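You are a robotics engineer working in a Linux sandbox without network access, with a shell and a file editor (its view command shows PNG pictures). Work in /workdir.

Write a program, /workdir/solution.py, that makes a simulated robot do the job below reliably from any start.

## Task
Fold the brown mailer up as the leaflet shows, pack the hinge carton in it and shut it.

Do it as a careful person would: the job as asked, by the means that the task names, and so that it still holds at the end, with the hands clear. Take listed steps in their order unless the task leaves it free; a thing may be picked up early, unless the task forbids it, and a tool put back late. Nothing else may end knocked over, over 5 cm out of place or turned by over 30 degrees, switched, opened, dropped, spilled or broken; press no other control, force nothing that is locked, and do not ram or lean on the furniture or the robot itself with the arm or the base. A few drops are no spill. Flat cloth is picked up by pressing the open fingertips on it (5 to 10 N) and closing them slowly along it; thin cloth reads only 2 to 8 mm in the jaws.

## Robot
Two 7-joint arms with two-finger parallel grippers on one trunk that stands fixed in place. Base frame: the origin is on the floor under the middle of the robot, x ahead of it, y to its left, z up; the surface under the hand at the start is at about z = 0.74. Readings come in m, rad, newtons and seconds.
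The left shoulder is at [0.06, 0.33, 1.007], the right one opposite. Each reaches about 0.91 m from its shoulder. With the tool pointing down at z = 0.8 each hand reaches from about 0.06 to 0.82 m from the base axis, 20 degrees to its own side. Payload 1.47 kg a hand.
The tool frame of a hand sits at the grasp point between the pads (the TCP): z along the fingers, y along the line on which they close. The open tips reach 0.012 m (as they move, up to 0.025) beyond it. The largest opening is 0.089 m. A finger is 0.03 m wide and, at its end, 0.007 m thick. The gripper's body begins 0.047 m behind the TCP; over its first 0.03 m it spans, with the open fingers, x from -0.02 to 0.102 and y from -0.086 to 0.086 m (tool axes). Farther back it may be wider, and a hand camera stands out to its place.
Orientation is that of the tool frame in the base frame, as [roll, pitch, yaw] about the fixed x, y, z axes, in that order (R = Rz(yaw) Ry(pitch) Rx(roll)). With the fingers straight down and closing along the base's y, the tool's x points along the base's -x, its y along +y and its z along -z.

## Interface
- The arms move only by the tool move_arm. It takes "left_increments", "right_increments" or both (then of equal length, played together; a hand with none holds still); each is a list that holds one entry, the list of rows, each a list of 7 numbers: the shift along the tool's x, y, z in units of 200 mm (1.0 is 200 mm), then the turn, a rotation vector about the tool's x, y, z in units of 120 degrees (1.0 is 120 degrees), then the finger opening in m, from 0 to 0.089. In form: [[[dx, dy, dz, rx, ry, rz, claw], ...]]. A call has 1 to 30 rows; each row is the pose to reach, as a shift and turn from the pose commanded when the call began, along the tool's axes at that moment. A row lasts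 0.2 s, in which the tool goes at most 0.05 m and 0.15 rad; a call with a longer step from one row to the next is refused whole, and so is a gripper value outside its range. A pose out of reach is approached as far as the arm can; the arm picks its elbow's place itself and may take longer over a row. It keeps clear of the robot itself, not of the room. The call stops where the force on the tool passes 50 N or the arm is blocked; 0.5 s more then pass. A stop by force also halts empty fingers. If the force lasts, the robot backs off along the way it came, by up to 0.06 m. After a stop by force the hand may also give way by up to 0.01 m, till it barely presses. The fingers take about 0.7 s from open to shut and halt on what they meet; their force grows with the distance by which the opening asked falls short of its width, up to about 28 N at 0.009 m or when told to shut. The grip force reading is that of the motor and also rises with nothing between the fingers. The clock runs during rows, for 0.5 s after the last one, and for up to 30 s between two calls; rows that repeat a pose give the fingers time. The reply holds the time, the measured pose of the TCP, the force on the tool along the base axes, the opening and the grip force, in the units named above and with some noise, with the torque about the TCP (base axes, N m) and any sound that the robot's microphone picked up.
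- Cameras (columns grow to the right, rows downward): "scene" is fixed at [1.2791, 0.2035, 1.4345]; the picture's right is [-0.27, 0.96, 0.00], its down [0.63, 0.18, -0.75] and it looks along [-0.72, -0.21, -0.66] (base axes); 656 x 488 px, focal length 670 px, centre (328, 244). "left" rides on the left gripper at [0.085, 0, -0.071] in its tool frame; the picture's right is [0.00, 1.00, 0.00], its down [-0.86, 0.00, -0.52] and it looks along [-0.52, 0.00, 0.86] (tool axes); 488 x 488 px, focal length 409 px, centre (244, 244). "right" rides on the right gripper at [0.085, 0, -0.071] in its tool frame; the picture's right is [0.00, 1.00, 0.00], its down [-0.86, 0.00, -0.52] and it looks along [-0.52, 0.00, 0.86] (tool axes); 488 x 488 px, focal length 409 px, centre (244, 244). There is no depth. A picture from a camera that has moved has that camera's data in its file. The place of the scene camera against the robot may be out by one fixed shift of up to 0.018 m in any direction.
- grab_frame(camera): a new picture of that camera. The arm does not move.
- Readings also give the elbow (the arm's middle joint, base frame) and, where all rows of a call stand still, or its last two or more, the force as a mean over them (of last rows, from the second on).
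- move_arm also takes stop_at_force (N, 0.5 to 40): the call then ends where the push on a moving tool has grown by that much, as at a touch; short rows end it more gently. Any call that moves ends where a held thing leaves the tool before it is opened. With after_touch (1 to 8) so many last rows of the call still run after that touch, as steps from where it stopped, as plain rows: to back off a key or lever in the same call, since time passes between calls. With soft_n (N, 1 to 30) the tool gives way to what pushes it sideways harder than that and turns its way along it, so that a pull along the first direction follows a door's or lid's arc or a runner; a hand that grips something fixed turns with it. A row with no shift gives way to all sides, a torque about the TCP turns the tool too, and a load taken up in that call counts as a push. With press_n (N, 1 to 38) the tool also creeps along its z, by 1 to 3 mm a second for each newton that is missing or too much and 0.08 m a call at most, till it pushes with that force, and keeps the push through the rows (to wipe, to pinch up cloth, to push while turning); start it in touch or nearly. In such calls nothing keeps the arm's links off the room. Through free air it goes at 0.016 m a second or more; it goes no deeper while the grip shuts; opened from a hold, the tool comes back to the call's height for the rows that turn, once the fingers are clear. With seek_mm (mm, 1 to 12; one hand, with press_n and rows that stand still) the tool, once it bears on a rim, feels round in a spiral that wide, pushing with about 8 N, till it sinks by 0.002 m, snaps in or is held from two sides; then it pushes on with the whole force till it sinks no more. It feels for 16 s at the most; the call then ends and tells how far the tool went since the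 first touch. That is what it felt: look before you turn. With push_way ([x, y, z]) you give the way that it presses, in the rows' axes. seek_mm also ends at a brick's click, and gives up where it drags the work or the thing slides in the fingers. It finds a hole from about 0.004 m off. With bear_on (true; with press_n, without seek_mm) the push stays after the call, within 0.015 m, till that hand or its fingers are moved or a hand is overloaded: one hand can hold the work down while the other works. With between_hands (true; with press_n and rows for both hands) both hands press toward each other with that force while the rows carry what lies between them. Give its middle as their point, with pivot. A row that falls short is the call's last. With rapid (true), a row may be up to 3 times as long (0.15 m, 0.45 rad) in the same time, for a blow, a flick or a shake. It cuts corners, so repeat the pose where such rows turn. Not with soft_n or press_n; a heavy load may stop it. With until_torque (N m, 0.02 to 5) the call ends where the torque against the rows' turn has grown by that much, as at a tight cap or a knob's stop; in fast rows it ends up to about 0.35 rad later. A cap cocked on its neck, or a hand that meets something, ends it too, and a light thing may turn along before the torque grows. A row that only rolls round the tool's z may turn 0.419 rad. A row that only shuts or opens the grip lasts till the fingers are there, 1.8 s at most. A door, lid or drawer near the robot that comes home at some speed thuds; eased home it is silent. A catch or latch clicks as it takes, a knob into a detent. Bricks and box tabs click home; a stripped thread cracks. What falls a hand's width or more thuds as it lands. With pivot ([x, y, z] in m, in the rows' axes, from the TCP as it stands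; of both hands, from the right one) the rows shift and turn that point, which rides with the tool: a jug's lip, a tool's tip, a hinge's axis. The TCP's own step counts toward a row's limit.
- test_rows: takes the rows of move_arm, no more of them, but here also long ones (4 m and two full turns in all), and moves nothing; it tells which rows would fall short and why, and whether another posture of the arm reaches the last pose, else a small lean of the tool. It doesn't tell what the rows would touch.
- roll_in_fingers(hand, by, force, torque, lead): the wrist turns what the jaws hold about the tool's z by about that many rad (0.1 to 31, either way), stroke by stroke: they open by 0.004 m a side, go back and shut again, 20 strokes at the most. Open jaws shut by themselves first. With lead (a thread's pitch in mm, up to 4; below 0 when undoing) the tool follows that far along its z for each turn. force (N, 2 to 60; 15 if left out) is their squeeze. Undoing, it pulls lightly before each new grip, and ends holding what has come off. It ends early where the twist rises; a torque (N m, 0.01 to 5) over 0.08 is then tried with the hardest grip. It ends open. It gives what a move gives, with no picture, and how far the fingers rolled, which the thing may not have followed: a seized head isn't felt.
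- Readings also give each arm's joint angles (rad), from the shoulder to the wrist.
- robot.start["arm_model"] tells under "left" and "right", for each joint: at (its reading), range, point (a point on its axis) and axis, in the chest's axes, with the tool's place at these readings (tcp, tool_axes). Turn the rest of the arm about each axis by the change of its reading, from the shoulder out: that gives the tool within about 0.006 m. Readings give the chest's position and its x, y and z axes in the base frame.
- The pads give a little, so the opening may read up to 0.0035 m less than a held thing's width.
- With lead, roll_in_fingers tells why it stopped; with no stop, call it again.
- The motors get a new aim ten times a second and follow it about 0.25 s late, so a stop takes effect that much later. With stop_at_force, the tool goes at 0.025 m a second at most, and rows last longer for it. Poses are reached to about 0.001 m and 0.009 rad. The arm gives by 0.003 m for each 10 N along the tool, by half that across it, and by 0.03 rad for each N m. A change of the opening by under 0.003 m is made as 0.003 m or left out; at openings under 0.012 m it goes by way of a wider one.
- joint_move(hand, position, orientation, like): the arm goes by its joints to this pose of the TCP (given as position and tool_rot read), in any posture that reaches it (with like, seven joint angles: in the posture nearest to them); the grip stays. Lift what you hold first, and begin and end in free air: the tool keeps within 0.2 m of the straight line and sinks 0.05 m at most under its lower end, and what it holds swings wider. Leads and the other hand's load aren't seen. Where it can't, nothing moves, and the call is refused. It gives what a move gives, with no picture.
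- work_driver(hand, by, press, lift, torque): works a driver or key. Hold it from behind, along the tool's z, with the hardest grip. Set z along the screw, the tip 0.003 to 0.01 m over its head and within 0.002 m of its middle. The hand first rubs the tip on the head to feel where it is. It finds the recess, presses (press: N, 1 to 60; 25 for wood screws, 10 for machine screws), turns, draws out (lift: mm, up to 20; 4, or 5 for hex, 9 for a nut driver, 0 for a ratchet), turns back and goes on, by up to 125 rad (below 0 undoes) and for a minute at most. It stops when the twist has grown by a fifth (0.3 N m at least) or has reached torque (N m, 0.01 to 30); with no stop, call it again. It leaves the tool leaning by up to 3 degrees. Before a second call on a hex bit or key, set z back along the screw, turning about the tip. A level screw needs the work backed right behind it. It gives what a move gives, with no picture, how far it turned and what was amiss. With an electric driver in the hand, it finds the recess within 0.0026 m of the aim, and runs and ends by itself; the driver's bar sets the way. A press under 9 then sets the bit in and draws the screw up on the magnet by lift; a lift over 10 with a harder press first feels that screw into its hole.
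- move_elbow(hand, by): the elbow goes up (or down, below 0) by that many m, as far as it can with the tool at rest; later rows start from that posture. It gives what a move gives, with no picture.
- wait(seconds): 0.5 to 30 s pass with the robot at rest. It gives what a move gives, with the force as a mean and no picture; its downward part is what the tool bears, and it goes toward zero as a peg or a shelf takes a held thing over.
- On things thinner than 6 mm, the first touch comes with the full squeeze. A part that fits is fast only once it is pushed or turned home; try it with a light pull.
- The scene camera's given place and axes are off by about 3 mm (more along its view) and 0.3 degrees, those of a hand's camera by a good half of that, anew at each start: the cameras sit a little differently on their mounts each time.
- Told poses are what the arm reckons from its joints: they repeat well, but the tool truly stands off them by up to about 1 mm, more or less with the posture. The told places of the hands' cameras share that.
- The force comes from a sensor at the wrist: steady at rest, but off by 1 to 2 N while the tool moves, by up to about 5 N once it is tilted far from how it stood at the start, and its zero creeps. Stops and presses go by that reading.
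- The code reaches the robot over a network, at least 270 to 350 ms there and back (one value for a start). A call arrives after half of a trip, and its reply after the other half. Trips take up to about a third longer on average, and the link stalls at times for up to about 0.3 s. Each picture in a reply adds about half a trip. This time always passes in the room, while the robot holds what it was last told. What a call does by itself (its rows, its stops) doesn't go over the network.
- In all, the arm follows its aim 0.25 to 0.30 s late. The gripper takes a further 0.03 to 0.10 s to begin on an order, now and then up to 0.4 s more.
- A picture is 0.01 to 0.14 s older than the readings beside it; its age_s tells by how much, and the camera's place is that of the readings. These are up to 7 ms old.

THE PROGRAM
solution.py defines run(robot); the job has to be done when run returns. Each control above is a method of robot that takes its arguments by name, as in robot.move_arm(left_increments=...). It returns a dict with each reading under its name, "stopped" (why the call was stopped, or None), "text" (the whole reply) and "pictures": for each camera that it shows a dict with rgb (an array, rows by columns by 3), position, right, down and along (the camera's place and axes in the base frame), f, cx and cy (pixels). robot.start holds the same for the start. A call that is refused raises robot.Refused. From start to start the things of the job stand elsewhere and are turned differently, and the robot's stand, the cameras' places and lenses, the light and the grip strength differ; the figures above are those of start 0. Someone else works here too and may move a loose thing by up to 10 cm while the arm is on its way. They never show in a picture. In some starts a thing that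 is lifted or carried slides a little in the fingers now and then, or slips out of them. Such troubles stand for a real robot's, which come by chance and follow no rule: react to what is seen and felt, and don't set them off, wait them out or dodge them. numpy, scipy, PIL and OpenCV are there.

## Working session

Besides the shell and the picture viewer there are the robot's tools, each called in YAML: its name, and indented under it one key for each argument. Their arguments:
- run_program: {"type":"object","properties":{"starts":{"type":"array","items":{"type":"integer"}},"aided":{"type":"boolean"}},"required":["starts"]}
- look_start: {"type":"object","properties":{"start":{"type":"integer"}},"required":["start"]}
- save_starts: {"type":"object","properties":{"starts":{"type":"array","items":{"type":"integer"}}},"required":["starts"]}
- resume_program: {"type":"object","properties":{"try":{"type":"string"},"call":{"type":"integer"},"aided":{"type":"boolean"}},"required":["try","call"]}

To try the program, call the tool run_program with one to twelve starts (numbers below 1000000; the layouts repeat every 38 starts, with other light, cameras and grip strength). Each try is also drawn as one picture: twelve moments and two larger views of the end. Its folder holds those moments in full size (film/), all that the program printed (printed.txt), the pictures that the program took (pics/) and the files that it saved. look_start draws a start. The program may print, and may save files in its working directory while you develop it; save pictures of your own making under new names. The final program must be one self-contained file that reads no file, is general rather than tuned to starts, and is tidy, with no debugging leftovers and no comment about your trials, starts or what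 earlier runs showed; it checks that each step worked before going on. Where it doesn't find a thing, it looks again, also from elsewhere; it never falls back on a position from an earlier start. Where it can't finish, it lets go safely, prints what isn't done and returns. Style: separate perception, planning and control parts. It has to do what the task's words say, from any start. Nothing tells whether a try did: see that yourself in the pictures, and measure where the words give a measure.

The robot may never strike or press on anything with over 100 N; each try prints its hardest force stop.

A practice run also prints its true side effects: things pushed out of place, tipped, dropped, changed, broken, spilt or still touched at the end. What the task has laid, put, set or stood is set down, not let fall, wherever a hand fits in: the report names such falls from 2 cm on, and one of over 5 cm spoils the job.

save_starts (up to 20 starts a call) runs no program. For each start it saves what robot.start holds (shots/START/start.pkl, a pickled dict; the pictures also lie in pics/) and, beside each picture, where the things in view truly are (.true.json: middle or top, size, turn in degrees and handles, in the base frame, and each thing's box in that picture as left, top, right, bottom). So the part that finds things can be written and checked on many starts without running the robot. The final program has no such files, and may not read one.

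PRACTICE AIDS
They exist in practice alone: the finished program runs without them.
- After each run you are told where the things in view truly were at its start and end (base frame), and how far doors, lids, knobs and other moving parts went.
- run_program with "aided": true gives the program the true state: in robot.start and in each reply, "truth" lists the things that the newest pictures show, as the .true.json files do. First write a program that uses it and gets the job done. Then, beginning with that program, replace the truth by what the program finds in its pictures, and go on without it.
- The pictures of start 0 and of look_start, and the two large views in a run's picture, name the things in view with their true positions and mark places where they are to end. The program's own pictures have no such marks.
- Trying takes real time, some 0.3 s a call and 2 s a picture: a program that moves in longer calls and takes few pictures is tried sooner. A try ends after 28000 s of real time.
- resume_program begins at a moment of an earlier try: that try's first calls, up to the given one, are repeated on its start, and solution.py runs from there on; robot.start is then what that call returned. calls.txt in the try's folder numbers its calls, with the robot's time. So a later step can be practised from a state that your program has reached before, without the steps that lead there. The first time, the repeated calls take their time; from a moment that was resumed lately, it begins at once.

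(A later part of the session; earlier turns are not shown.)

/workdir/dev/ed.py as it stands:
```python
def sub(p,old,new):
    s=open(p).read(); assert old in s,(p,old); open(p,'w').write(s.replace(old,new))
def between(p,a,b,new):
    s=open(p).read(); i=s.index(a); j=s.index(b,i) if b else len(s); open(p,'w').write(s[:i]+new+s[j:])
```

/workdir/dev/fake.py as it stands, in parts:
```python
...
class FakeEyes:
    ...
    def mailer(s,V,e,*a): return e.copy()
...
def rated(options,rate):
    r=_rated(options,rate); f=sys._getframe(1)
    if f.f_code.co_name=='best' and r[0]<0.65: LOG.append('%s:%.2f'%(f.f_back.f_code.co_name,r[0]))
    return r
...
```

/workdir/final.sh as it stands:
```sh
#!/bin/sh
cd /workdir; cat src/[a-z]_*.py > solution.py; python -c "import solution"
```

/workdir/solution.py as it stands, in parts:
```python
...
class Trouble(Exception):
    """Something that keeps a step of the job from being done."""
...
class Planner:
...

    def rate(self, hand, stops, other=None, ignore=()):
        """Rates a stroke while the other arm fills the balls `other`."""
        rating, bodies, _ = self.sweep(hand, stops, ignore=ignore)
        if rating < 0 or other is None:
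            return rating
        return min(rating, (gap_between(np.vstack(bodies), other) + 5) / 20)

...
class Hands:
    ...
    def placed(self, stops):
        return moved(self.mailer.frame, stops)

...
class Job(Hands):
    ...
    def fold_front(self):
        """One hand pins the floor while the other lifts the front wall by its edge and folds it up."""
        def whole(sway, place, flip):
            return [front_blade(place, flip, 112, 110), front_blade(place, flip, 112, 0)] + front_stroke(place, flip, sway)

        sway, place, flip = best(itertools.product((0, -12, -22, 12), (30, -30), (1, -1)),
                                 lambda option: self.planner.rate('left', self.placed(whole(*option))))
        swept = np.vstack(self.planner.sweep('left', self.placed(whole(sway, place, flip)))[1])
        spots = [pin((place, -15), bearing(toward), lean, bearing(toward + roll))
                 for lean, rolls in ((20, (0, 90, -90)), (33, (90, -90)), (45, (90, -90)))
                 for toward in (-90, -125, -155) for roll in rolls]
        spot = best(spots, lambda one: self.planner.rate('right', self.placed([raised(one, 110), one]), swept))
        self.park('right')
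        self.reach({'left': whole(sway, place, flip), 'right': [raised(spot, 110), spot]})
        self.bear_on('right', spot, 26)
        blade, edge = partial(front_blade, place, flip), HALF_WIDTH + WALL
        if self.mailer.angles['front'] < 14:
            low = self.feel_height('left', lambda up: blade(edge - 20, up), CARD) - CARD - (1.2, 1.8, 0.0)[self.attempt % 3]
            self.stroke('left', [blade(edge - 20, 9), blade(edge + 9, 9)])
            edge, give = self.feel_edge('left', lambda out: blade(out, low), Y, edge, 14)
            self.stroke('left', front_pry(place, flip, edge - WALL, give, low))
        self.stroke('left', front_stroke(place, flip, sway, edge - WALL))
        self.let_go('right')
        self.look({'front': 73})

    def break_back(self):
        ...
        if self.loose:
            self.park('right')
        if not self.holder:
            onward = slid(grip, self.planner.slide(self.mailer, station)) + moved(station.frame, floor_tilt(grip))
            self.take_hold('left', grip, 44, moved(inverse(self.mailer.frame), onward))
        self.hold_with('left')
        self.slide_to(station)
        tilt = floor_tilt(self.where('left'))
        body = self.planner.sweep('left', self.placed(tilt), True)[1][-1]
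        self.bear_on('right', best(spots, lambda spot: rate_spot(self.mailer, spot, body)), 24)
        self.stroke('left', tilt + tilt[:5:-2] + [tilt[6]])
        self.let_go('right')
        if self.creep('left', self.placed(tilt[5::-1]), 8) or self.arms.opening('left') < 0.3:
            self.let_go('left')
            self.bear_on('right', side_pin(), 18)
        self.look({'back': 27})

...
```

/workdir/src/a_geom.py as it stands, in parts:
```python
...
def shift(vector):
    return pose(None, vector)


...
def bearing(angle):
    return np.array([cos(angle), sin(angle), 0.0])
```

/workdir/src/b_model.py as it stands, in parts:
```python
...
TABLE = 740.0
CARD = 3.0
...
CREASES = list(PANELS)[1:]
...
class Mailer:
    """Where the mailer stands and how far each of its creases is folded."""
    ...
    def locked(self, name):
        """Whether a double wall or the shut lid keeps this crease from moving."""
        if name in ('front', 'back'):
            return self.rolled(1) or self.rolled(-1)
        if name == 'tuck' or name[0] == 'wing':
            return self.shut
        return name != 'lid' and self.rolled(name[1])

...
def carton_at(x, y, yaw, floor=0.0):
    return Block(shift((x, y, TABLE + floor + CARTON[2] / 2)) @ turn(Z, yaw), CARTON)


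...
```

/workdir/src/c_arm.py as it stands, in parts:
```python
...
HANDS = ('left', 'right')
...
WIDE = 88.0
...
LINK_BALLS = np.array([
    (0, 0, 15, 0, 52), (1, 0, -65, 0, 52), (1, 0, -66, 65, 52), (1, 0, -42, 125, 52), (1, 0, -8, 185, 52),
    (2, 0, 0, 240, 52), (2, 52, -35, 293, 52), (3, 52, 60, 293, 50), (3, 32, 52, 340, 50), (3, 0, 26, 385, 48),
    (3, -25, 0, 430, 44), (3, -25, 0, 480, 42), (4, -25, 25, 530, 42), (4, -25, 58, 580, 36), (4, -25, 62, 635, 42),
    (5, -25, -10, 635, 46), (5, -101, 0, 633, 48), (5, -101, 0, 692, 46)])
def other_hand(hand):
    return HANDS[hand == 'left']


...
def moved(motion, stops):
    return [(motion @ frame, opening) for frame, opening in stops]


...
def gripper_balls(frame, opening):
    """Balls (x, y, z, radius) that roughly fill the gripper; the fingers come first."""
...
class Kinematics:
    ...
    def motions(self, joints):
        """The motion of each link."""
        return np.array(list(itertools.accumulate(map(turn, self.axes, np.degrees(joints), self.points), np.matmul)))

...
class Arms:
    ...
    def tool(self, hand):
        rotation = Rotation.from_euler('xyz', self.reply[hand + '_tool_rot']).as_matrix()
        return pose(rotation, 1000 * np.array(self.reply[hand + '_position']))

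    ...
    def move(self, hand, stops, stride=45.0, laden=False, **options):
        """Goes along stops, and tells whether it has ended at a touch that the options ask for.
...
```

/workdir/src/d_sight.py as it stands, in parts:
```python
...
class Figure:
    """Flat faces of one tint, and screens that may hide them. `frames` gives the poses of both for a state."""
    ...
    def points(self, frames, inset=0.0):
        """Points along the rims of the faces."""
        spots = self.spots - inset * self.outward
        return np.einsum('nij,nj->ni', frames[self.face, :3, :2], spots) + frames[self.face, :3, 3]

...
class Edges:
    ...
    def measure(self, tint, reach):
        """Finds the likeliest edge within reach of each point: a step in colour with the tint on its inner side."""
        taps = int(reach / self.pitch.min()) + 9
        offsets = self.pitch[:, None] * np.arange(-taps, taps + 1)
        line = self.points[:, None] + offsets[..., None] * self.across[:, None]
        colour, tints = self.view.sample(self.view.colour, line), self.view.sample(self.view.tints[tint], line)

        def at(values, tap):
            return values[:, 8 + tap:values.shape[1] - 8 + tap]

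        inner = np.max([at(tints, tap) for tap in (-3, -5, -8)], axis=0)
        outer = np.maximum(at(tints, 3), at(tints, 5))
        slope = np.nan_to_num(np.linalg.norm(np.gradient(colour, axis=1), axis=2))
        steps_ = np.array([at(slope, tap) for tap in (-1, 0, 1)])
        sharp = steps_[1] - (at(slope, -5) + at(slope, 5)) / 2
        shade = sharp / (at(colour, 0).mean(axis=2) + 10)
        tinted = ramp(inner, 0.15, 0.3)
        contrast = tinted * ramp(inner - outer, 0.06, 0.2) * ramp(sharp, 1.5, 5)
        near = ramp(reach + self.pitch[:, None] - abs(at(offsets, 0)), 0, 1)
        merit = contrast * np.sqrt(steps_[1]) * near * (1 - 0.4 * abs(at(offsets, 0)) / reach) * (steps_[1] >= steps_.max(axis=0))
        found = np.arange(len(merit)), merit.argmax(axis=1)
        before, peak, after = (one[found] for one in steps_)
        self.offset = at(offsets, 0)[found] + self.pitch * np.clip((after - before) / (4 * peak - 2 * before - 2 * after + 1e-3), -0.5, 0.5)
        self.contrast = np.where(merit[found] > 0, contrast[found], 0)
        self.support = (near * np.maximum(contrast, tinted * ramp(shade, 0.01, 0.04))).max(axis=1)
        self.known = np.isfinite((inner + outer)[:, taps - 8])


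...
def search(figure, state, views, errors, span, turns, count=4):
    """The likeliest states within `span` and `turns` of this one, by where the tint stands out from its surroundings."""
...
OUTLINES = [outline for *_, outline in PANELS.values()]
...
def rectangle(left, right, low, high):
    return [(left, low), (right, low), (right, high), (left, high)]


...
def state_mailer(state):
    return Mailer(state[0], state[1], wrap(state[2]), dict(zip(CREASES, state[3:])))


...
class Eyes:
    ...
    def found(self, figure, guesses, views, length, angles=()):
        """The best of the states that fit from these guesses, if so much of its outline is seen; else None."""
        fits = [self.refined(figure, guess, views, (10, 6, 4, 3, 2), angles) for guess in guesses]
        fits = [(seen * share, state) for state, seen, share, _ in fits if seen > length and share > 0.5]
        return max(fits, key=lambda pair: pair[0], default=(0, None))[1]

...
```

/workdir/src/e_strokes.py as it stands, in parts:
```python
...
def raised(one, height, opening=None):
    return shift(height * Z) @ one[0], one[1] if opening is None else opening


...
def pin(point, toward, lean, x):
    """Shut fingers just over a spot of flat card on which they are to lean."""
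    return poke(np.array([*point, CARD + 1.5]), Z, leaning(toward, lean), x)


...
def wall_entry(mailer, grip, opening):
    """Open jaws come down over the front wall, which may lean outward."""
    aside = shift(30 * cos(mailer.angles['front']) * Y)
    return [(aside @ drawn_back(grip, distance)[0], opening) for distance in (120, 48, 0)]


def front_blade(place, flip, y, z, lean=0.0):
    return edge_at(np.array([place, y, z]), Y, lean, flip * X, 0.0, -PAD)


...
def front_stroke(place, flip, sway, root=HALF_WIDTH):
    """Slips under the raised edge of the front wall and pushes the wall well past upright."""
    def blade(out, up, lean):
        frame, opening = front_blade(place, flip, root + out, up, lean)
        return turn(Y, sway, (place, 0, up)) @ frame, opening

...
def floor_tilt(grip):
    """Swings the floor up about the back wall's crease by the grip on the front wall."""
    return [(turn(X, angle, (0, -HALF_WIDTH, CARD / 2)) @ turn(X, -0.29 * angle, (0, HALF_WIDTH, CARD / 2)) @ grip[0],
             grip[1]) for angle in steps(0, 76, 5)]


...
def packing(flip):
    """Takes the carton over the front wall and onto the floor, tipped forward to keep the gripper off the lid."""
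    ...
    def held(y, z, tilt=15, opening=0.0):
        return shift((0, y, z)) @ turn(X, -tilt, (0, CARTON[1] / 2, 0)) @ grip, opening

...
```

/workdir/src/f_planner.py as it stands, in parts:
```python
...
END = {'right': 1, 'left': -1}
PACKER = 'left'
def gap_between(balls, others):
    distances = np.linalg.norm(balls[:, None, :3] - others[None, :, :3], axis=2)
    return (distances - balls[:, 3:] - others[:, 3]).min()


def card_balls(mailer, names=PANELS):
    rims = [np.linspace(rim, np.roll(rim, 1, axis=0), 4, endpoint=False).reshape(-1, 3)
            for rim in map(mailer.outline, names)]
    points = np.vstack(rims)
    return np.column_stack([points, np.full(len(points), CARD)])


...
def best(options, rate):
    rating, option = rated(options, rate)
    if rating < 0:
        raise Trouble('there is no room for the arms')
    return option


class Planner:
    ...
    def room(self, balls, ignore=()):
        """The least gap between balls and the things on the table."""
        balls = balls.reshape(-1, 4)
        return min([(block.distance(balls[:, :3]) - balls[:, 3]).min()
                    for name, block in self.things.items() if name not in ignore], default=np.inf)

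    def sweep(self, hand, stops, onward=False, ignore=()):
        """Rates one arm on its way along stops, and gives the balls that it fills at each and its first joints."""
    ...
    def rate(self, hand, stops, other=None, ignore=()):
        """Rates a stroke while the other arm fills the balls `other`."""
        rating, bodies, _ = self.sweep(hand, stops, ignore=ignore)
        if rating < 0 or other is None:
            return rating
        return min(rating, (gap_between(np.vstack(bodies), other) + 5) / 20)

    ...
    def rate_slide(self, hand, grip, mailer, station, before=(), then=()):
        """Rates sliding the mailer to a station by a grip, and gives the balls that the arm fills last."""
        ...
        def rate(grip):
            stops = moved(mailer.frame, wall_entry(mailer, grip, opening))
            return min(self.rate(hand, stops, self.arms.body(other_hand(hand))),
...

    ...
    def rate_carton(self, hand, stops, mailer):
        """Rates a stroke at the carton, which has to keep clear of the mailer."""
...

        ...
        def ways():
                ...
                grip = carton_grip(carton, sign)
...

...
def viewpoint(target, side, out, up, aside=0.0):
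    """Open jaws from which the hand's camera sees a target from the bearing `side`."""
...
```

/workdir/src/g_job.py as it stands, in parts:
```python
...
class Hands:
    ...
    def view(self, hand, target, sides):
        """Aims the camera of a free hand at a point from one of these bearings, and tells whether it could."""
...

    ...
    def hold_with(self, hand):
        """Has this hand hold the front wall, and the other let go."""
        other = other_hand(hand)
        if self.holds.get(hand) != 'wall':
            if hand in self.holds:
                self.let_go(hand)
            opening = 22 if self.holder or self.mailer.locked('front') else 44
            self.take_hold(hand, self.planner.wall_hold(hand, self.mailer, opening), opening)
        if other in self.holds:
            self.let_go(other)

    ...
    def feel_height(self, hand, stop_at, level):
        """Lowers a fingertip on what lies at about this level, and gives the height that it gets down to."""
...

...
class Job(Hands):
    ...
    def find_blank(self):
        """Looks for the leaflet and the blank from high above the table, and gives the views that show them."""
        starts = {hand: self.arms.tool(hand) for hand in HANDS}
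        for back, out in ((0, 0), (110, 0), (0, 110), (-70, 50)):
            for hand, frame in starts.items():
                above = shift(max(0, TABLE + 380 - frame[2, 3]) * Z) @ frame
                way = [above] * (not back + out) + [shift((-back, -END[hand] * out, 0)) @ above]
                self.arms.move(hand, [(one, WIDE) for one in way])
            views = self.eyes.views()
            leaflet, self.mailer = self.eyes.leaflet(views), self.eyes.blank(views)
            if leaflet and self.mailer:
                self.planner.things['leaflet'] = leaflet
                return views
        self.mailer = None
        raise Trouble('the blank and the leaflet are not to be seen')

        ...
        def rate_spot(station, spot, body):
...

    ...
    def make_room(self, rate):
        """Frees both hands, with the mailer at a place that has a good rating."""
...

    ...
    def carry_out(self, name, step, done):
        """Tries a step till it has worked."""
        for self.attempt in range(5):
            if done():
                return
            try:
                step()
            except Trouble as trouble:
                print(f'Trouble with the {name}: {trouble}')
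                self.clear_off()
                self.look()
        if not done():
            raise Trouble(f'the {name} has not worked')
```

```bash
cd /workdir && for s in 0 2 4 1 71; do echo == $s; sed -n '/SLIP/,/-- 2/p' runs/057_start$s/log.txt | cut -c1-170 | sed 's/STOP stopped in row/STOP/; s/(left hand)//' | head -34; done
```

```text
== 0
SLIP at 8
   142 l[-42.7   3.6 127.7] F[-0.1 -0.3 -0.2] g0.0 box [-1.7 -1.7] 0 t10 front=72 back=10
   147 l[-32.8  33.1  67. ] F[-0.1 -0.3  0. ] g0.0 box [-1.7 -1.7] 0 t10 
   149 r[ 64.4 -80.6 122.7] F[-0.2 -0.1 -0.2] g0.0 box [-1.7 -1.7] 0 t10 
   153 l[-32.6  51.8  18.2] F[ 0.  -0.1  0.1] g0.0 box [-1.7  3.3] -1 t0 front=64
   155 l[-53.5  51.5 135.8] F[-0.2 -0.2  0. ] g28.8/0N box [-2.7 17.3] -3 t1 front=62
   159 r[121.7   9.6   9.4] F[-0.5  0.2  0.1] g0.0 box [-2.7 17.3] -3 t1 
   160 r[121.8   9.1   7.5] F[-0.2 -1.5 10.8] g0.0 box [-2.7 17.3] -3 t0 o+=-0
   161 r[121.8   9.2   7.5] F[ 0.3 -2.4 16.5] g0.0 box [-2.7 17.3] -3 t0 
   162 r[121.7   9.1   7.4] F[ 0.  -1.2 17.9] g0.0 box [-2.7 17.3] -3 t0 
   164 l[-55.7  50.6 148.5] F[-0.1 -0.2  0. ] g87.6 box [-2.7 17.3] -3 t0 
  see9 t=168 err 0.6 0.0 0.4 2345/0.77/0.8 front=62(62) back=10(9) (497 87 -93) 
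   173 l[-172.7  -85.5  259.3] F[-0.1 -0.   0. ] g43.9/0N box [-0.6 -0. ] -0 t0 
   176 l[-56.8  65.7  61.4] F[-0.1 -0.1  0.5] g43.9/0N box [-0.6 -0. ] -0 t0 
   179 l[-32.   65.   19.3] F[-0.1 -0.1  0.1] g43.9/0N box [-0.6 -0. ] -0 t0 
   181 l[-31.9  51.4  18.4] F[0.1 0.7 0.1] g2.9 box [-0.6 -0. ] -0 t0 front=90
   184 r[135.1  -2.4 122.9] F[-0.6 -0.3  0. ] g0.0 box [-0.6 -0. ] -0 t0 
   185 l[-41.5  32.4  18.3] F[ 0.3 -0.1  0.3] g2.9 box [ -7.7 -18.4] 3 t0 
   187 r[151.4   9.1 131. ] F[-0.4 -0.2 -0.3] g88.3 box [-0.2  0.3] 0 t0 
  see10 t=191 err 0.6 0.1 -0.2 1787/0.80/0.9  (480 95 -90) 
   195 r[177.4 -60.  258.1] F[-0.2 -0.1  0. ] g0.0 box [-0.6 -0.2] 0 t0 
   200 r[ 54.6 -74.9   9.4] F[-0.2 -0.4  1.5] g0.0 box [-1.6 -0.2] 0 t0 back=4
   201 r[ 54.8 -75.2   6.9] F[ 0.3 -1.5 16.3] g0.0 box [-0.6 -0.2] 0 t0 back=0
   202 r[ 54.8 -75.1   6.9] F[ 2.2 -2.7 23.7] g0.0 box [-0.6 -0.2] 0 t0 
   208 l[-33.   33.3  65.9] F[-2.2  0.2  0.8] g2.9 box [-1.6 -6.2] 0 t28 front=82 back=28 o+=3
   210 r[ 63.8 -80.7 122.2] F[-0.2 -0.2 -0.5] g0.0 box [-0.6 -7.2] 0 t28 o+=1
   214 l[-32.9  51.3  18. ] F[ 0.1 -1.3  2.5] g2.9 box [-0.6 -0.2] 0 t0 front=90
   215 r[ 70.3 -84.4 131.8] F[-0.2  0.  -0.1] g88.1 box [-0.6 -0.2] -0 t0 
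  see11 t=219 err 0.9 0.2 0.1 1612/0.75/1.0 back=28(28) (480 95 -90) 
-- 2 back wall t=219
== 2
SLIP at 12
   149 l[-41.7 -34.4 143.5] F[0.  0.  0.1] g0.0 box [-0.5 -2.9] -0 t19 front=72 back=19
   153 l[-31.   33.7  66.8] F[ 0.4 -0.2 -0.3] g0.0 box [-0.5 -2.9] -0 t19 
   156 r[ 64.  -80.7 123.6] F[ 0.8 -0.3 -0.2] g0.0 box [-0.5 -2.9] -0 t19 
   159 l[-30.8  52.2  18.6] F[ 0.1 -0.2  0.1] g0.0 box [-0.5  4.1] -1 t0 front=66
   161 l[-51.5  52.2 136.5] F[-0.1 -0.5 -0.1] g28.8/0N box [-1.4 17.1] -3 t0 front=62 o+=0
   165 r[121.6  10.2   9.2] F[ 0.6 -0.6  0.2] g0.0 box [-1.4 17.1] -3 t0 
   166 r[122.6   9.2   7.7] F[ 0.5 -1.8 12.4] g0.0 box [-1.4 17.1] -3 t0 
   168 r[122.7   9.2   7.5] F[ 1.8 -4.3 18.9] g0.0 box [-1.4 17.1] -3 t0 
   169 r[122.6   9.1   7.7] F[-0.  -0.2 16.9] g0.0 box [-1.4 17.1] -3 t0 
   170 l[-53.6  51.3 148.3] F[ 0.1 -0.2 -0.2] g87.5 box [-1.4 17.1] -3 t0 
  see9 t=175 err 0.4 0.0 0.3 2234/0.73/0.8 front=61(62) back=18(18) (497 39 -93) 
-- 2 back wall t=175
== 4
SLIP at 17
   155 l[-42.8 -88.2 145.2] F[-0.4 -0.5  0.3] g0.0 box [-4.5 -9.9] 2 t31 back=31 o+=2 t+=-1
   158 l[-32.5  33.5  66.9] F[-0.  -0.5 -0.1] g0.0 box [-4.4 -5.8] 2 t21 front=64 back=21
   160 r[ 63.4 -81.9 123. ] F[-0.3  0.6  0.2] g0.0 box [-4.4 -5.8] 2 t21 back=23
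   164 l[-32.   51.6  18.6] F[-0.3 -0.3  0.2] g0.0 box [-4.3  2.4] 1 t0 front=60 back=24 o+=1
   166 l[-53.1  51.9 136.5] F[-0.7 -0.3  0.1] g28.8/0N box [-5.7 16.3] -2 t0 front=58 lid=0
   170 r[121.9  10.    9.6] F[-0.5  0.8  0.2] g0.0 box [-5.7 16.3] -2 t0 
   171 r[122.3   9.    7.6] F[-0.1 -0.8  9.7] g0.0 box [-5.7 16.3] -2 t0 
   172 r[122.3   9.    7.5] F[ 0.3 -2.8 16.6] g0.0 box [-5.7 16.3] -2 t0 
   173 r[122.3   9.    7.5] F[ 0.1 -1.7 17.8] g0.0 box [-5.7 16.3] -2 t0 
   175 l[-55.1  51.  149. ] F[ 0.2 -0.5  0.1] g88.1 box [-5.7 16.3] -2 t0 
  see9 t=179 err 1.5 0.7 0.3 2111/0.75/0.9 front=60(58) back=25(25) (496 143 -77) 
-- 2 back wall t=179
== 1
SLIP at 21
   144 l[-61.8 -20.5 135.3] F[ 0.2  0.4 -0.5] g0.0 box [ 1.1 -7.9] 1 t31 front=71 back=31
   146 l[-32.1  33.7  66.8] F[ 0.5  0.1 -0.2] g0.0 box [ 1.  -3.8] -0 t22 front=63 back=22
   148 r[ 65.2 -80.8 122.4] F[-0.3  0.7 -0.5] g0.0 box [ 1.  -3.8] -0 t22 
   151 l[-32.6  51.2  18. ] F[0.5 0.3 0.4] g0.0 box [1.2 3.5] -1 t0 
   154 l[-91.9  51.5 121.4] F[-0.1  0.2  0.1] g28.8/0N box [-0.9 15.3] -3 t0 front=60 back=24
   159 r[122.   10.6   9.7] F[-0.2 -0.1 -0.5] g0.0 box [-0.9 15.3] -3 t0 
   160 r[122.5   9.6   7.7] F[ 0.4 -0.7  8.2] g0.0 box [-1.1 16.3] -3 t0 o+=-0
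   161 r[122.6   9.7   7.6] F[ 3.5 -2.5 15.5] g0.0 box [-1.1 16.3] -3 t0 
   162 r[122.5   9.6   7.6] F[ 1.6 -0.4 15.4] g0.0 box [-1.1 16.3] -3 t0 
   164 l[-97.6  50.8 131.4] F[ 0.   0.  -0.3] g87.6 box [-1.1 16.3] -3 t0 
  see8 t=166 err -1.3 -0.7 -0.6 1867/0.63/0.9 front=60(60) back=24(24) (496 235 -109) 
-- 2 back wall t=166
== 71
SLIP at 17
   143 l[-44.  -87.9 145.3] F[0.  0.1 0.1] g0.0 box [-3.6 -8.4] 2 t20 front=72 back=20
   145 l[-32.7  33.1  65.8] F[ 0.   0.1 -0.1] g0.0 box [-3.6 -7.4] 2 t17 front=67 back=17
   148 r[ 63.1 -79.6 135.3] F[ 0.1 -0.1 -0.1] g0.0 box [-3.6 -7.4] 2 t17 
   151 l[-32.4  51.5  18.8] F[-0.  -0.1  1.5] g0.0 box [-3.6 -2.4] 1 t0 front=53 lid=0
   153 l[-53.6  51.1 136.6] F[-0.2  0.1  0.1] g28.8/0N box [-4.6 11.7] -1 t0 front=55
   157 r[122.3  10.1   9. ] F[ 0.2 -0.  -0.5] g0.0 box [-4.6 11.7] -1 t0 
   158 r[122.3   9.8   7.9] F[ 1.  -2.2 13.8] g0.0 box [-4.6 11.7] -1 t0 
   159 r[122.3   9.8   8. ] F[ 0.5 -1.3 15.4] g0.0 box [-4.6 11.7] -1 t0 
   161 l[-54.4  50.9 148.6] F[-0.1  0.2  0.1] g87.6 box [-4.6 11.7] -1 t0 
  see9 t=166 err 0.0 -1.4 0.2 2297/0.74/0.8 front=55(55) back=18(18) (491 39 -91) 
-- 2 back wall t=166
```

```bash
cd /workdir && awk 'length>120{print FILENAME":"FNR": "$0}' src/*.py
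```

```text
src/c_arm.py:94:         return np.vstack([gripper_balls(motions[-1] @ self.tool, opening), np.column_stack([centres, LINK_BALLS[:, 4]])])
src/d_sight.py:99:         index = np.flatnonzero((points[:, 2] > 60) & (abs(points[:, :2]) < points[:, 2:] * view.centre / view.focal).all(axis=1))
src/d_sight.py:135:         merit = contrast * np.sqrt(steps_[1]) * near * (1 - 0.4 * abs(at(offsets, 0)) / reach) * (steps_[1] >= steps_.max(axis=0))
src/d_sight.py:138:         self.offset = at(offsets, 0)[found] + self.pitch * np.clip((after - before) / (4 * peak - 2 * before - 2 * after + 1e-3), -0.5, 0.5)
src/d_sight.py:189:     """The likeliest states within `span` and `turns` of this one, by where the tint stands out from its surroundings."""
src/d_sight.py:201:         fine, broad = (cv2.GaussianBlur(tint, (0, 0), size) / (cv2.GaussianBlur(known, (0, 0), size) + 1e-3) for size in (0.8, 4))
src/d_sight.py:267:     """The green faces of the carton, which its white label and the mailer may hide. In the mailer its sides are black."""
src/d_sight.py:273:     return Figure('green', outlines, lambda state: np.array([*carton_at(*state, CARD * packed).frame @ faces, *panels]), 0.0,
src/d_sight.py:304:         state = self.found(figure, search(figure, np.array([600, -150, 0]), views, self.errors, (240, 300), 30), views, 550)
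src/d_sight.py:360:             return [worked if name in changed else 0.5 if state_mailer(state).locked(name) else others for name in CREASES]
src/d_sight.py:388:         for packed, middle, span, length in ((True, (mailer.x, mailer.y), (36, 36), 120), (False, (680, 40), (330, 420), 200)):
src/e_strokes.py:179:         panel = Mailer(0, 0, 0, {('outer', end): 90, ('top', end): top, ('inner', end): roll - top}).panel(('inner', end))
src/e_strokes.py:270:     there = [held(135, 10, 0), held(120, 35, 8)] + [held(*spot) for spot in ((100, 65), (60, 65), (22, 64), (8, 49), (-3, 26), (-3, 16))]
src/f_planner.py:130:         other = self.sweep(other_hand(hand), coming, ignore=('carton',))[1] if coming else self.arms.body(other_hand(hand))
src/f_planner.py:136:         places = ((180, 270, 60), (200, 300, 20), (150, 320, 0), (220, 300, -60), (100, 340, 0), (260, 340, 40), (260, 340, 140))
src/f_planner.py:162:         gaps = [min(self.room(pair, ('carton',)), gap_between(pair, card_balls(mailer))) for pair in balls.reshape(-1, 2, 4)]
src/f_planner.py:164:         return rating if rating < 0 else min(rating, self.rate_carton(hand, [raised(stops[0], 70, WIDE), *stops], mailer))
src/f_planner.py:189:             for longest, (lean, place), veer in itertools.product((130, 55), ((30, 0), (45, 0), (50, ahead), (60, ahead)), (0, -25, -50, 30)):
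src/g_job.py:66:         views = [viewpoint(target, side, out, up) for out, up in ((80, 310), (30, 340), (150, 360), (300, 280)) for side in sides]
src/g_job.py:143:         way = rated(ways[::-1] if hold in ('press', 'stop') else ways, lambda stops: self.planner.sweep(hand, stops, True, ('carton',))[0])[1]
src/g_job.py:282:             return [front_blade(place, flip, 112, 110), front_blade(place, flip, 112, 0)] + front_stroke(place, flip, sway)
src/g_job.py:296:             low = self.feel_height('left', lambda up: blade(edge - 20, up), CARD) - CARD - (1.2, 1.8, 0.0)[self.attempt % 3]
src/g_job.py:309:         spots = [pin((55, -75), bearing(toward), 42, bearing(toward + roll)) for toward in (-30, -55) for roll in (-90, 90)]
src/g_job.py:317:             rating, body = self.planner.rate_slide('left', grip, self.mailer, station, wall_entry(self.mailer, grip, 44),
src/g_job.py:319:             return rating if rating < 0 else min(rating, rated(spots, lambda spot: 1.5 * rate_spot(station, spot, body))[0])
src/g_job.py:563:         self.make_room(lambda station: self.planner.rate(PACKER, moved(station.frame, packing(-1)[0]), ignore=('carton',)))
src/g_job.py:593:         """Makes sure that the flaps are still folded; then one hand stands behind the mailer and the other shuts the lid."""
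```

```bash
cd /workdir && cat dev/p13.py | head -30; cp -r src old/src_ctx11b && cat > /tmp/e.py <<'EOF'
import sys; sys.path.insert(0,'dev')
from ed import *
c,d,e,f,g=['src/'+n+'.py' for n in ('c_arm','d_sight','e_strokes','f_planner','g_job')]
sub(c,"""        return np.vstack([gripper_balls(motions[-1] @ self.tool, opening), np.column_stack([centres, LINK_BALLS[:, 4]])])
""","""        arm = np.column_stack([centres, LINK_BALLS[:, 4]])
        return np.vstack([gripper_balls(motions[-1] @ self.tool, opening), arm])
""")
sub(d,"""        index = np.flatnonzero((points[:, 2] > 60) & (abs(points[:, :2]) < points[:, 2:] * view.centre / view.focal).all(axis=1))
""","""        in_picture = (abs(points[:, :2]) < points[:, 2:] * view.centre / view.focal).all(axis=1)
        index = np.flatnonzero(in_picture & (points[:, 2] > 60))
""")
sub(d,"""        steps_ = np.array([at(slope, tap) for tap in (-1, 0, 1)])
        sharp = steps_[1] - (at(slope, -5) + at(slope, 5)) / 2
""","""        slopes = np.array([at(slope, tap) for tap in (-1, 0, 1)])
        sharp = slopes[1] - (at(slope, -5) + at(slope, 5)) / 2
""")
sub(d,"""        merit = contrast * np.sqrt(steps_[1]) * near * (1 - 0.4 * abs(at(offsets, 0)) / reach) * (steps_[1] >= steps_.max(axis=0))
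""","""        steepest = slopes[1] >= slopes.max(axis=0)
        merit = contrast * np.sqrt(slopes[1]) * near * (1 - 0.4 * abs(at(offsets, 0)) / reach) * steepest
""")
sub(d,"""(one[found] for one in steps_)
        self.offset = at(offsets, 0)[found] + self.pitch * np.clip((after - before) / (4 * peak - 2 * before - 2 * after + 1e-3), -0.5, 0.5)
""","""(one[found] for one in slopes)
        fraction = np.clip((after - before) / (4 * peak - 2 * before - 2 * after + 1e-3), -0.5, 0.5)
        self.offset = at(offsets, 0)[found] + self.pitch * fraction
""")
sub(d,"The likeliest states within `span` and `turns` of this one, by where the tint stands out from its surroundings.","The likeliest states within `span` and `turns` of this one, by where the tint stands out.")
sub(d,"""        fine, broad = (cv2.GaussianBlur(tint, (0, 0), size) / (cv2.GaussianBlur(known, (0, 0), size) + 1e-3) for size in (0.8, 4))
""","""        fine, broad = (cv2.GaussianBlur(tint, (0, 0), size) / (cv2.GaussianBlur(known, (0, 0), size) + 1e-3)
                       for size in (0.8, 4))
""")
sub(d,"The green faces of the carton, which its white label and the mailer may hide. In the mailer its sides are black.","The green faces of the carton, which its label and the mailer may hide. In the mailer its sides are dark.")
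sub(d,"""    return Figure('green', outlines, lambda state: np.array([*carton_at(*state, CARD * packed).frame @ faces, *panels]), 0.0,
                  [rectangle(-long, long, -wide, -6), *OUTLINES])
""","""    return Figure('green', outlines, lambda state: np.array([*carton_at(*state, CARD * packed).frame @ faces, *panels]),
                  screens=[rectangle(-long, long, -wide, -6), *OUTLINES])
""")
sub(d,"""        state = self.found(figure, search(figure, np.array([600, -150, 0]), views, self.errors, (240, 300), 30), views, 550)
""","""        guesses = search(figure, np.array([600, -150, 0]), views, self.errors, (240, 300), 30)
        state = self.found(figure, guesses, views, 550)
""")
sub(d,"""            return [worked if name in changed else 0.5 if state_mailer(state).locked(name) else others for name in CREASES]
""","""            locked = state_mailer(state).locked
            return [worked if name in changed else 0.5 if locked(name) else others for name in CREASES]
""")
sub(d,"""        for packed, middle, span, length in ((True, (mailer.x, mailer.y), (36, 36), 120), (False, (680, 40), (330, 420), 200)):
""","""        inside, table = (True, (mailer.x, mailer.y), (36, 36), 120), (False, (680, 40), (330, 420), 200)
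        for packed, middle, span, length in (inside, table):
""")
sub(e,"""        panel = Mailer(0, 0, 0, {('outer', end): 90, ('top', end): top, ('inner', end): roll - top}).panel(('inner', end))
""","""        mailer = Mailer(0, 0, 0, {('outer', end): 90, ('top', end): top, ('inner', end): roll - top})
        panel = mailer.panel(('inner', end))
""")
sub(e,"""    there = [held(135, 10, 0), held(120, 35, 8)] + [held(*spot) for spot in ((100, 65), (60, 65), (22, 64), (8, 49), (-3, 26), (-3, 16))]
""","""    there = ([held(135, 10, 0), held(120, 35, 8)]
             + [held(*spot) for spot in ((100, 65), (60, 65), (22, 64), (8, 49), (-3, 26), (-3, 16))])
""")
sub(f,"""        other = self.sweep(other_hand(hand), coming, ignore=('carton',))[1] if coming else self.arms.body(other_hand(hand))
        return best(views, lambda one: self.rate(hand, [one], other.reshape(-1, 4)))
""","""        other = other_hand(hand)
        balls = self.sweep(other, coming, ignore=('carton',))[1] if coming else self.arms.body(other)
        return best(views, lambda one: self.rate(hand, [one], balls.reshape(-1, 4)))
""")
sub(f,"""(100, 340, 0), (260, 340, 40), (260, 340, 140))
""","""(100, 340, 0),
                  (260, 340, 40), (260, 340, 140))
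""")
sub(f,"""        gaps = [min(self.room(pair, ('carton',)), gap_between(pair, card_balls(mailer))) for pair in balls.reshape(-1, 2, 4)]
        rating = 1 + (min(gaps) - min(gaps[0] - 2, 25)) / 20
        return rating if rating < 0 else min(rating, self.rate_carton(hand, [raised(stops[0], 70, WIDE), *stops], mailer))
""","""        card = card_balls(mailer)
        gaps = [min(self.room(pair, ('carton',)), gap_between(pair, card)) for pair in balls.reshape(-1, 2, 4)]
        rating = 1 + (min(gaps) - min(gaps[0] - 2, 25)) / 20
        if rating < 0:
            return rating
        return min(rating, self.rate_carton(hand, [raised(stops[0], 70, WIDE), *stops], mailer))
""")
sub(f,"""            for longest, (lean, place), veer in itertools.product((130, 55), ((30, 0), (45, 0), (50, ahead), (60, ahead)), (0, -25, -50, 30)):
""","""            touches = (30, 0), (45, 0), (50, ahead), (60, ahead)
            for longest, (lean, place), veer in itertools.product((130, 55), touches, (0, -25, -50, 30)):
""")
sub(g,"""        views = [viewpoint(target, side, out, up) for out, up in ((80, 310), (30, 340), (150, 360), (300, 280)) for side in sides]
""","""        views = [viewpoint(target, side, out, up)
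                 for out, up in ((80, 310), (30, 340), (150, 360), (300, 280)) for side in sides]
""")
sub(g,"""        way = rated(ways[::-1] if hold in ('press', 'stop') else ways, lambda stops: self.planner.sweep(hand, stops, True, ('carton',))[0])[1]
""","""        way = rated(ways[::-1] if hold in ('press', 'stop') else ways,
                    lambda stops: self.planner.sweep(hand, stops, True, ('carton',))[0])[1]
""")
sub(g,"""            return [front_blade(place, flip, 112, 110), front_blade(place, flip, 112, 0)] + front_stroke(place, flip, sway)
""","""            return [front_blade(place, flip, 112, up) for up in (110, 0)] + front_stroke(place, flip, sway)
""")
sub(g,"""            low = self.feel_height('left', lambda up: blade(edge - 20, up), CARD) - CARD - (1.2, 1.8, 0.0)[self.attempt % 3]
""","""            top = self.feel_height('left', lambda up: blade(edge - 20, up), CARD)
            low = top - CARD - (1.2, 1.8, 0.0)[self.attempt % 3]
""")
sub(g,"""        spots = [pin((55, -75), bearing(toward), 42, bearing(toward + roll)) for toward in (-30, -55) for roll in (-90, 90)]
""","""        spots = [pin((55, -75), bearing(toward), 42, bearing(toward + roll))
                 for toward in (-30, -55) for roll in (-90, 90)]
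""")
sub(g,"""            rating, body = self.planner.rate_slide('left', grip, self.mailer, station, wall_entry(self.mailer, grip, 44),
                                                   floor_tilt(grip))
            return rating if rating < 0 else min(rating, rated(spots, lambda spot: 1.5 * rate_spot(station, spot, body))[0])
""","""            entry = wall_entry(self.mailer, grip, 44)
            rating, body = self.planner.rate_slide('left', grip, self.mailer, station, entry, floor_tilt(grip))
            if rating < 0:
                return rating
            return min(rating, rated(spots, lambda spot: 1.5 * rate_spot(station, spot, body))[0])
""")
sub(g,"""        self.make_room(lambda station: self.planner.rate(PACKER, moved(station.frame, packing(-1)[0]), ignore=('carton',)))
""","""        over, _, _ = packing(-1)
        self.make_room(lambda station: self.planner.rate(PACKER, moved(station.frame, over), ignore=('carton',)))
""")
sub(g,"Makes sure that the flaps are still folded; then one hand stands behind the mailer and the other shuts the lid.","With the flaps still folded, one hand stands behind the mailer while the other shuts the lid.")
sub(g,"""        starts = {hand: self.arms.tool(hand) for hand in HANDS}
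        for back, out in ((0, 0), (110, 0), (0, 110), (-70, 50)):
            for hand, frame in starts.items():
                above = shift(max(0, TABLE + 380 - frame[2, 3]) * Z) @ frame
                way = [above] * (not back + out) + [shift((-back, -END[hand] * out, 0)) @ above]
                self.arms.move(hand, [(one, WIDE) for one in way])
""","""        above = {hand: raised(told, max(0, TABLE + 380 - told[0][2, 3]), WIDE) for hand, told in self.arms.told.items()}
        for back, out in ((0, 0), (110, 0), (0, 110), (-70, 50)):
            for hand in HANDS:
                self.arms.move(hand, moved(shift((-back, -END[hand] * out, 0)), [above[hand]]))
""")
sub(g,"""        for self.attempt in range(5):
            if done():
                return
            try:
""","""        for attempt in range(5):
            if done():
                return
            self.attempt = attempt
            try:
""")
EOF
python /tmp/e.py; awk 'length>120{print FILENAME":"FNR": "$0}' src/*.py; ./final.sh; OMP_NUM_THREADS=1 python dev/fake.py 3 1 31
```

```text
"""replays recorded looks through the present eyes"""
exec(open('/workdir/dev/lk.py').read())
class E2(Eyes):
    def scanned(s,fig,st,V,panel,lead):
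        r=Eyes.scanned(s,fig,st,V,panel,lead); s.n+=1
        if r[panel+2]!=st[panel+2]: s.notes.append('%s %.0f>%.0f'%(short(CREASES[panel-1]),st[panel+2],r[panel+2]))
        return r
for run in sys.argv[1:]:
    e=E2(None); T=None; e.n=0; n=0; t0=time.process_time()
    for f in looks(run):
        d=load(f); T=from_truth(d['truth'],T)
        if 'expected' not in d: continue
        e.errors,e.doubts,e.leaflet_state=d['errors'],d['doubts'],d['leaflet']; e.notes=[]; n+=1
        m=e.mailer(views_of(d),Mailer(*d['expected']),d['changed'],d['held'])
        if not m: print(run,f[-6:-4],'NONE'); continue
        bad=['%s=%.0f(%.0f)'%(short(k),v,T.angles[k]) for k,v in m.angles.items() if abs(v-T.angles[k])>10 and k[0] not in('top','inner')]
        if bad or e.notes or m.offset(T)>5: print(run,f[-6:-4],e.notes,bad,'off %.1f'%m.offset(T))
    print(run,n,'looks',e.n,'scans cpu %.0f'%(time.process_time()-t0),flush=True)
survey t=16 [] [] 3 t=564 jumps 72 cpu 8 0(590, -43, -10) 1(480, -13, -90) 3(520, -13, -105) 18(480, -13, -90)['drag r lean 30 [-67. 111.]', 'drag l lean 30 [-45.  75.]']
survey t=14 ['outlook:-inf'] [] 1 t=550 jumps 68 cpu 9 0(656, 236, -24) 1(480, 231, -90) 2(480, 231, -60) 3(480, 231, -90) 18['drag l lean 30 [-80. 103.]']
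survey t=14 ['outlook:-inf'] [] 31 t=571 jumps 74 cpu 13 0(615, 117, -9) 1(480, 137, -105) 2(480, 137, -90) 18['drag:0.57', 'drag r lean 60 [-16.  53.]', 'drag r lean 60 [-93.  91.]', 'drag l lean 30 [-93.  91.]']
```

```bash
cd /workdir && cat > /tmp/e.py <<'EOF'
import sys; sys.path.insert(0,'dev')
from ed import *
c,d,e,f,g=['src/'+n+'.py' for n in ('c_arm','d_sight','e_strokes','f_planner','g_job')]
sub(f,"""    def rate(self, hand, stops, other=None, ignore=()):
""","""    def bodies(self, hand, stops, onward=False, ignore=()):
        \"\"\"The balls that an arm fills at each of these stops.\"\"\"
        bodies = self.sweep(hand, stops, onward, ignore)[1]
        if bodies is None:
            raise Trouble('the hand cannot get there')
        return bodies

    def rate(self, hand, stops, other=None, ignore=()):
""")
sub(f,"self.sweep(other, coming, ignore=('carton',))[1] if coming","self.bodies(other, coming, ignore=('carton',)) if coming")
sub(g,"np.vstack(self.planner.sweep('left', self.placed(whole(sway, place, flip)))[1])","np.vstack(self.planner.bodies('left', self.placed(whole(sway, place, flip))))")
sub(g,"self.planner.sweep('left', self.placed(tilt), True)[1][-1]","self.planner.bodies('left', self.placed(tilt), True)[-1]")
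EOF
python /tmp/e.py; grep -n "sweep(" src/*.py | cut -c1-150; ./final.sh; OMP_NUM_THREADS=1 python dev/fake.py 3; python -m pyflakes solution.py 2>&1 | head
```

```text
src/f_planner.py:63:    def sweep(self, hand, stops, onward=False, ignore=()):
src/f_planner.py:84:        bodies = self.sweep(hand, stops, onward, ignore)[1]
src/f_planner.py:91:        rating, bodies, _ = self.sweep(hand, stops, ignore=ignore)
src/f_planner.py:98:        rating, bodies, _ = self.sweep(other_hand(hand), resting)
src/f_planner.py:117:        rating, bodies, _ = self.sweep(hand, stops, not before)
src/g_job.py:51:        goal = self.planner.sweep(hand, stops, ignore=ignore)[2]
src/g_job.py:145:                    lambda stops: self.planner.sweep(hand, stops, True, ('carton',))[0])[1]
survey t=16 [] [] 3 t=564 jumps 72 cpu 8 0(590, -43, -10) 1(480, -13, -90) 3(520, -13, -105) 18(480, -13, -90)['drag r lean 30 [-67. 111.]', 'drag l lean 30 [-45.  75.]']
python3.13: No module named pyflakes
```

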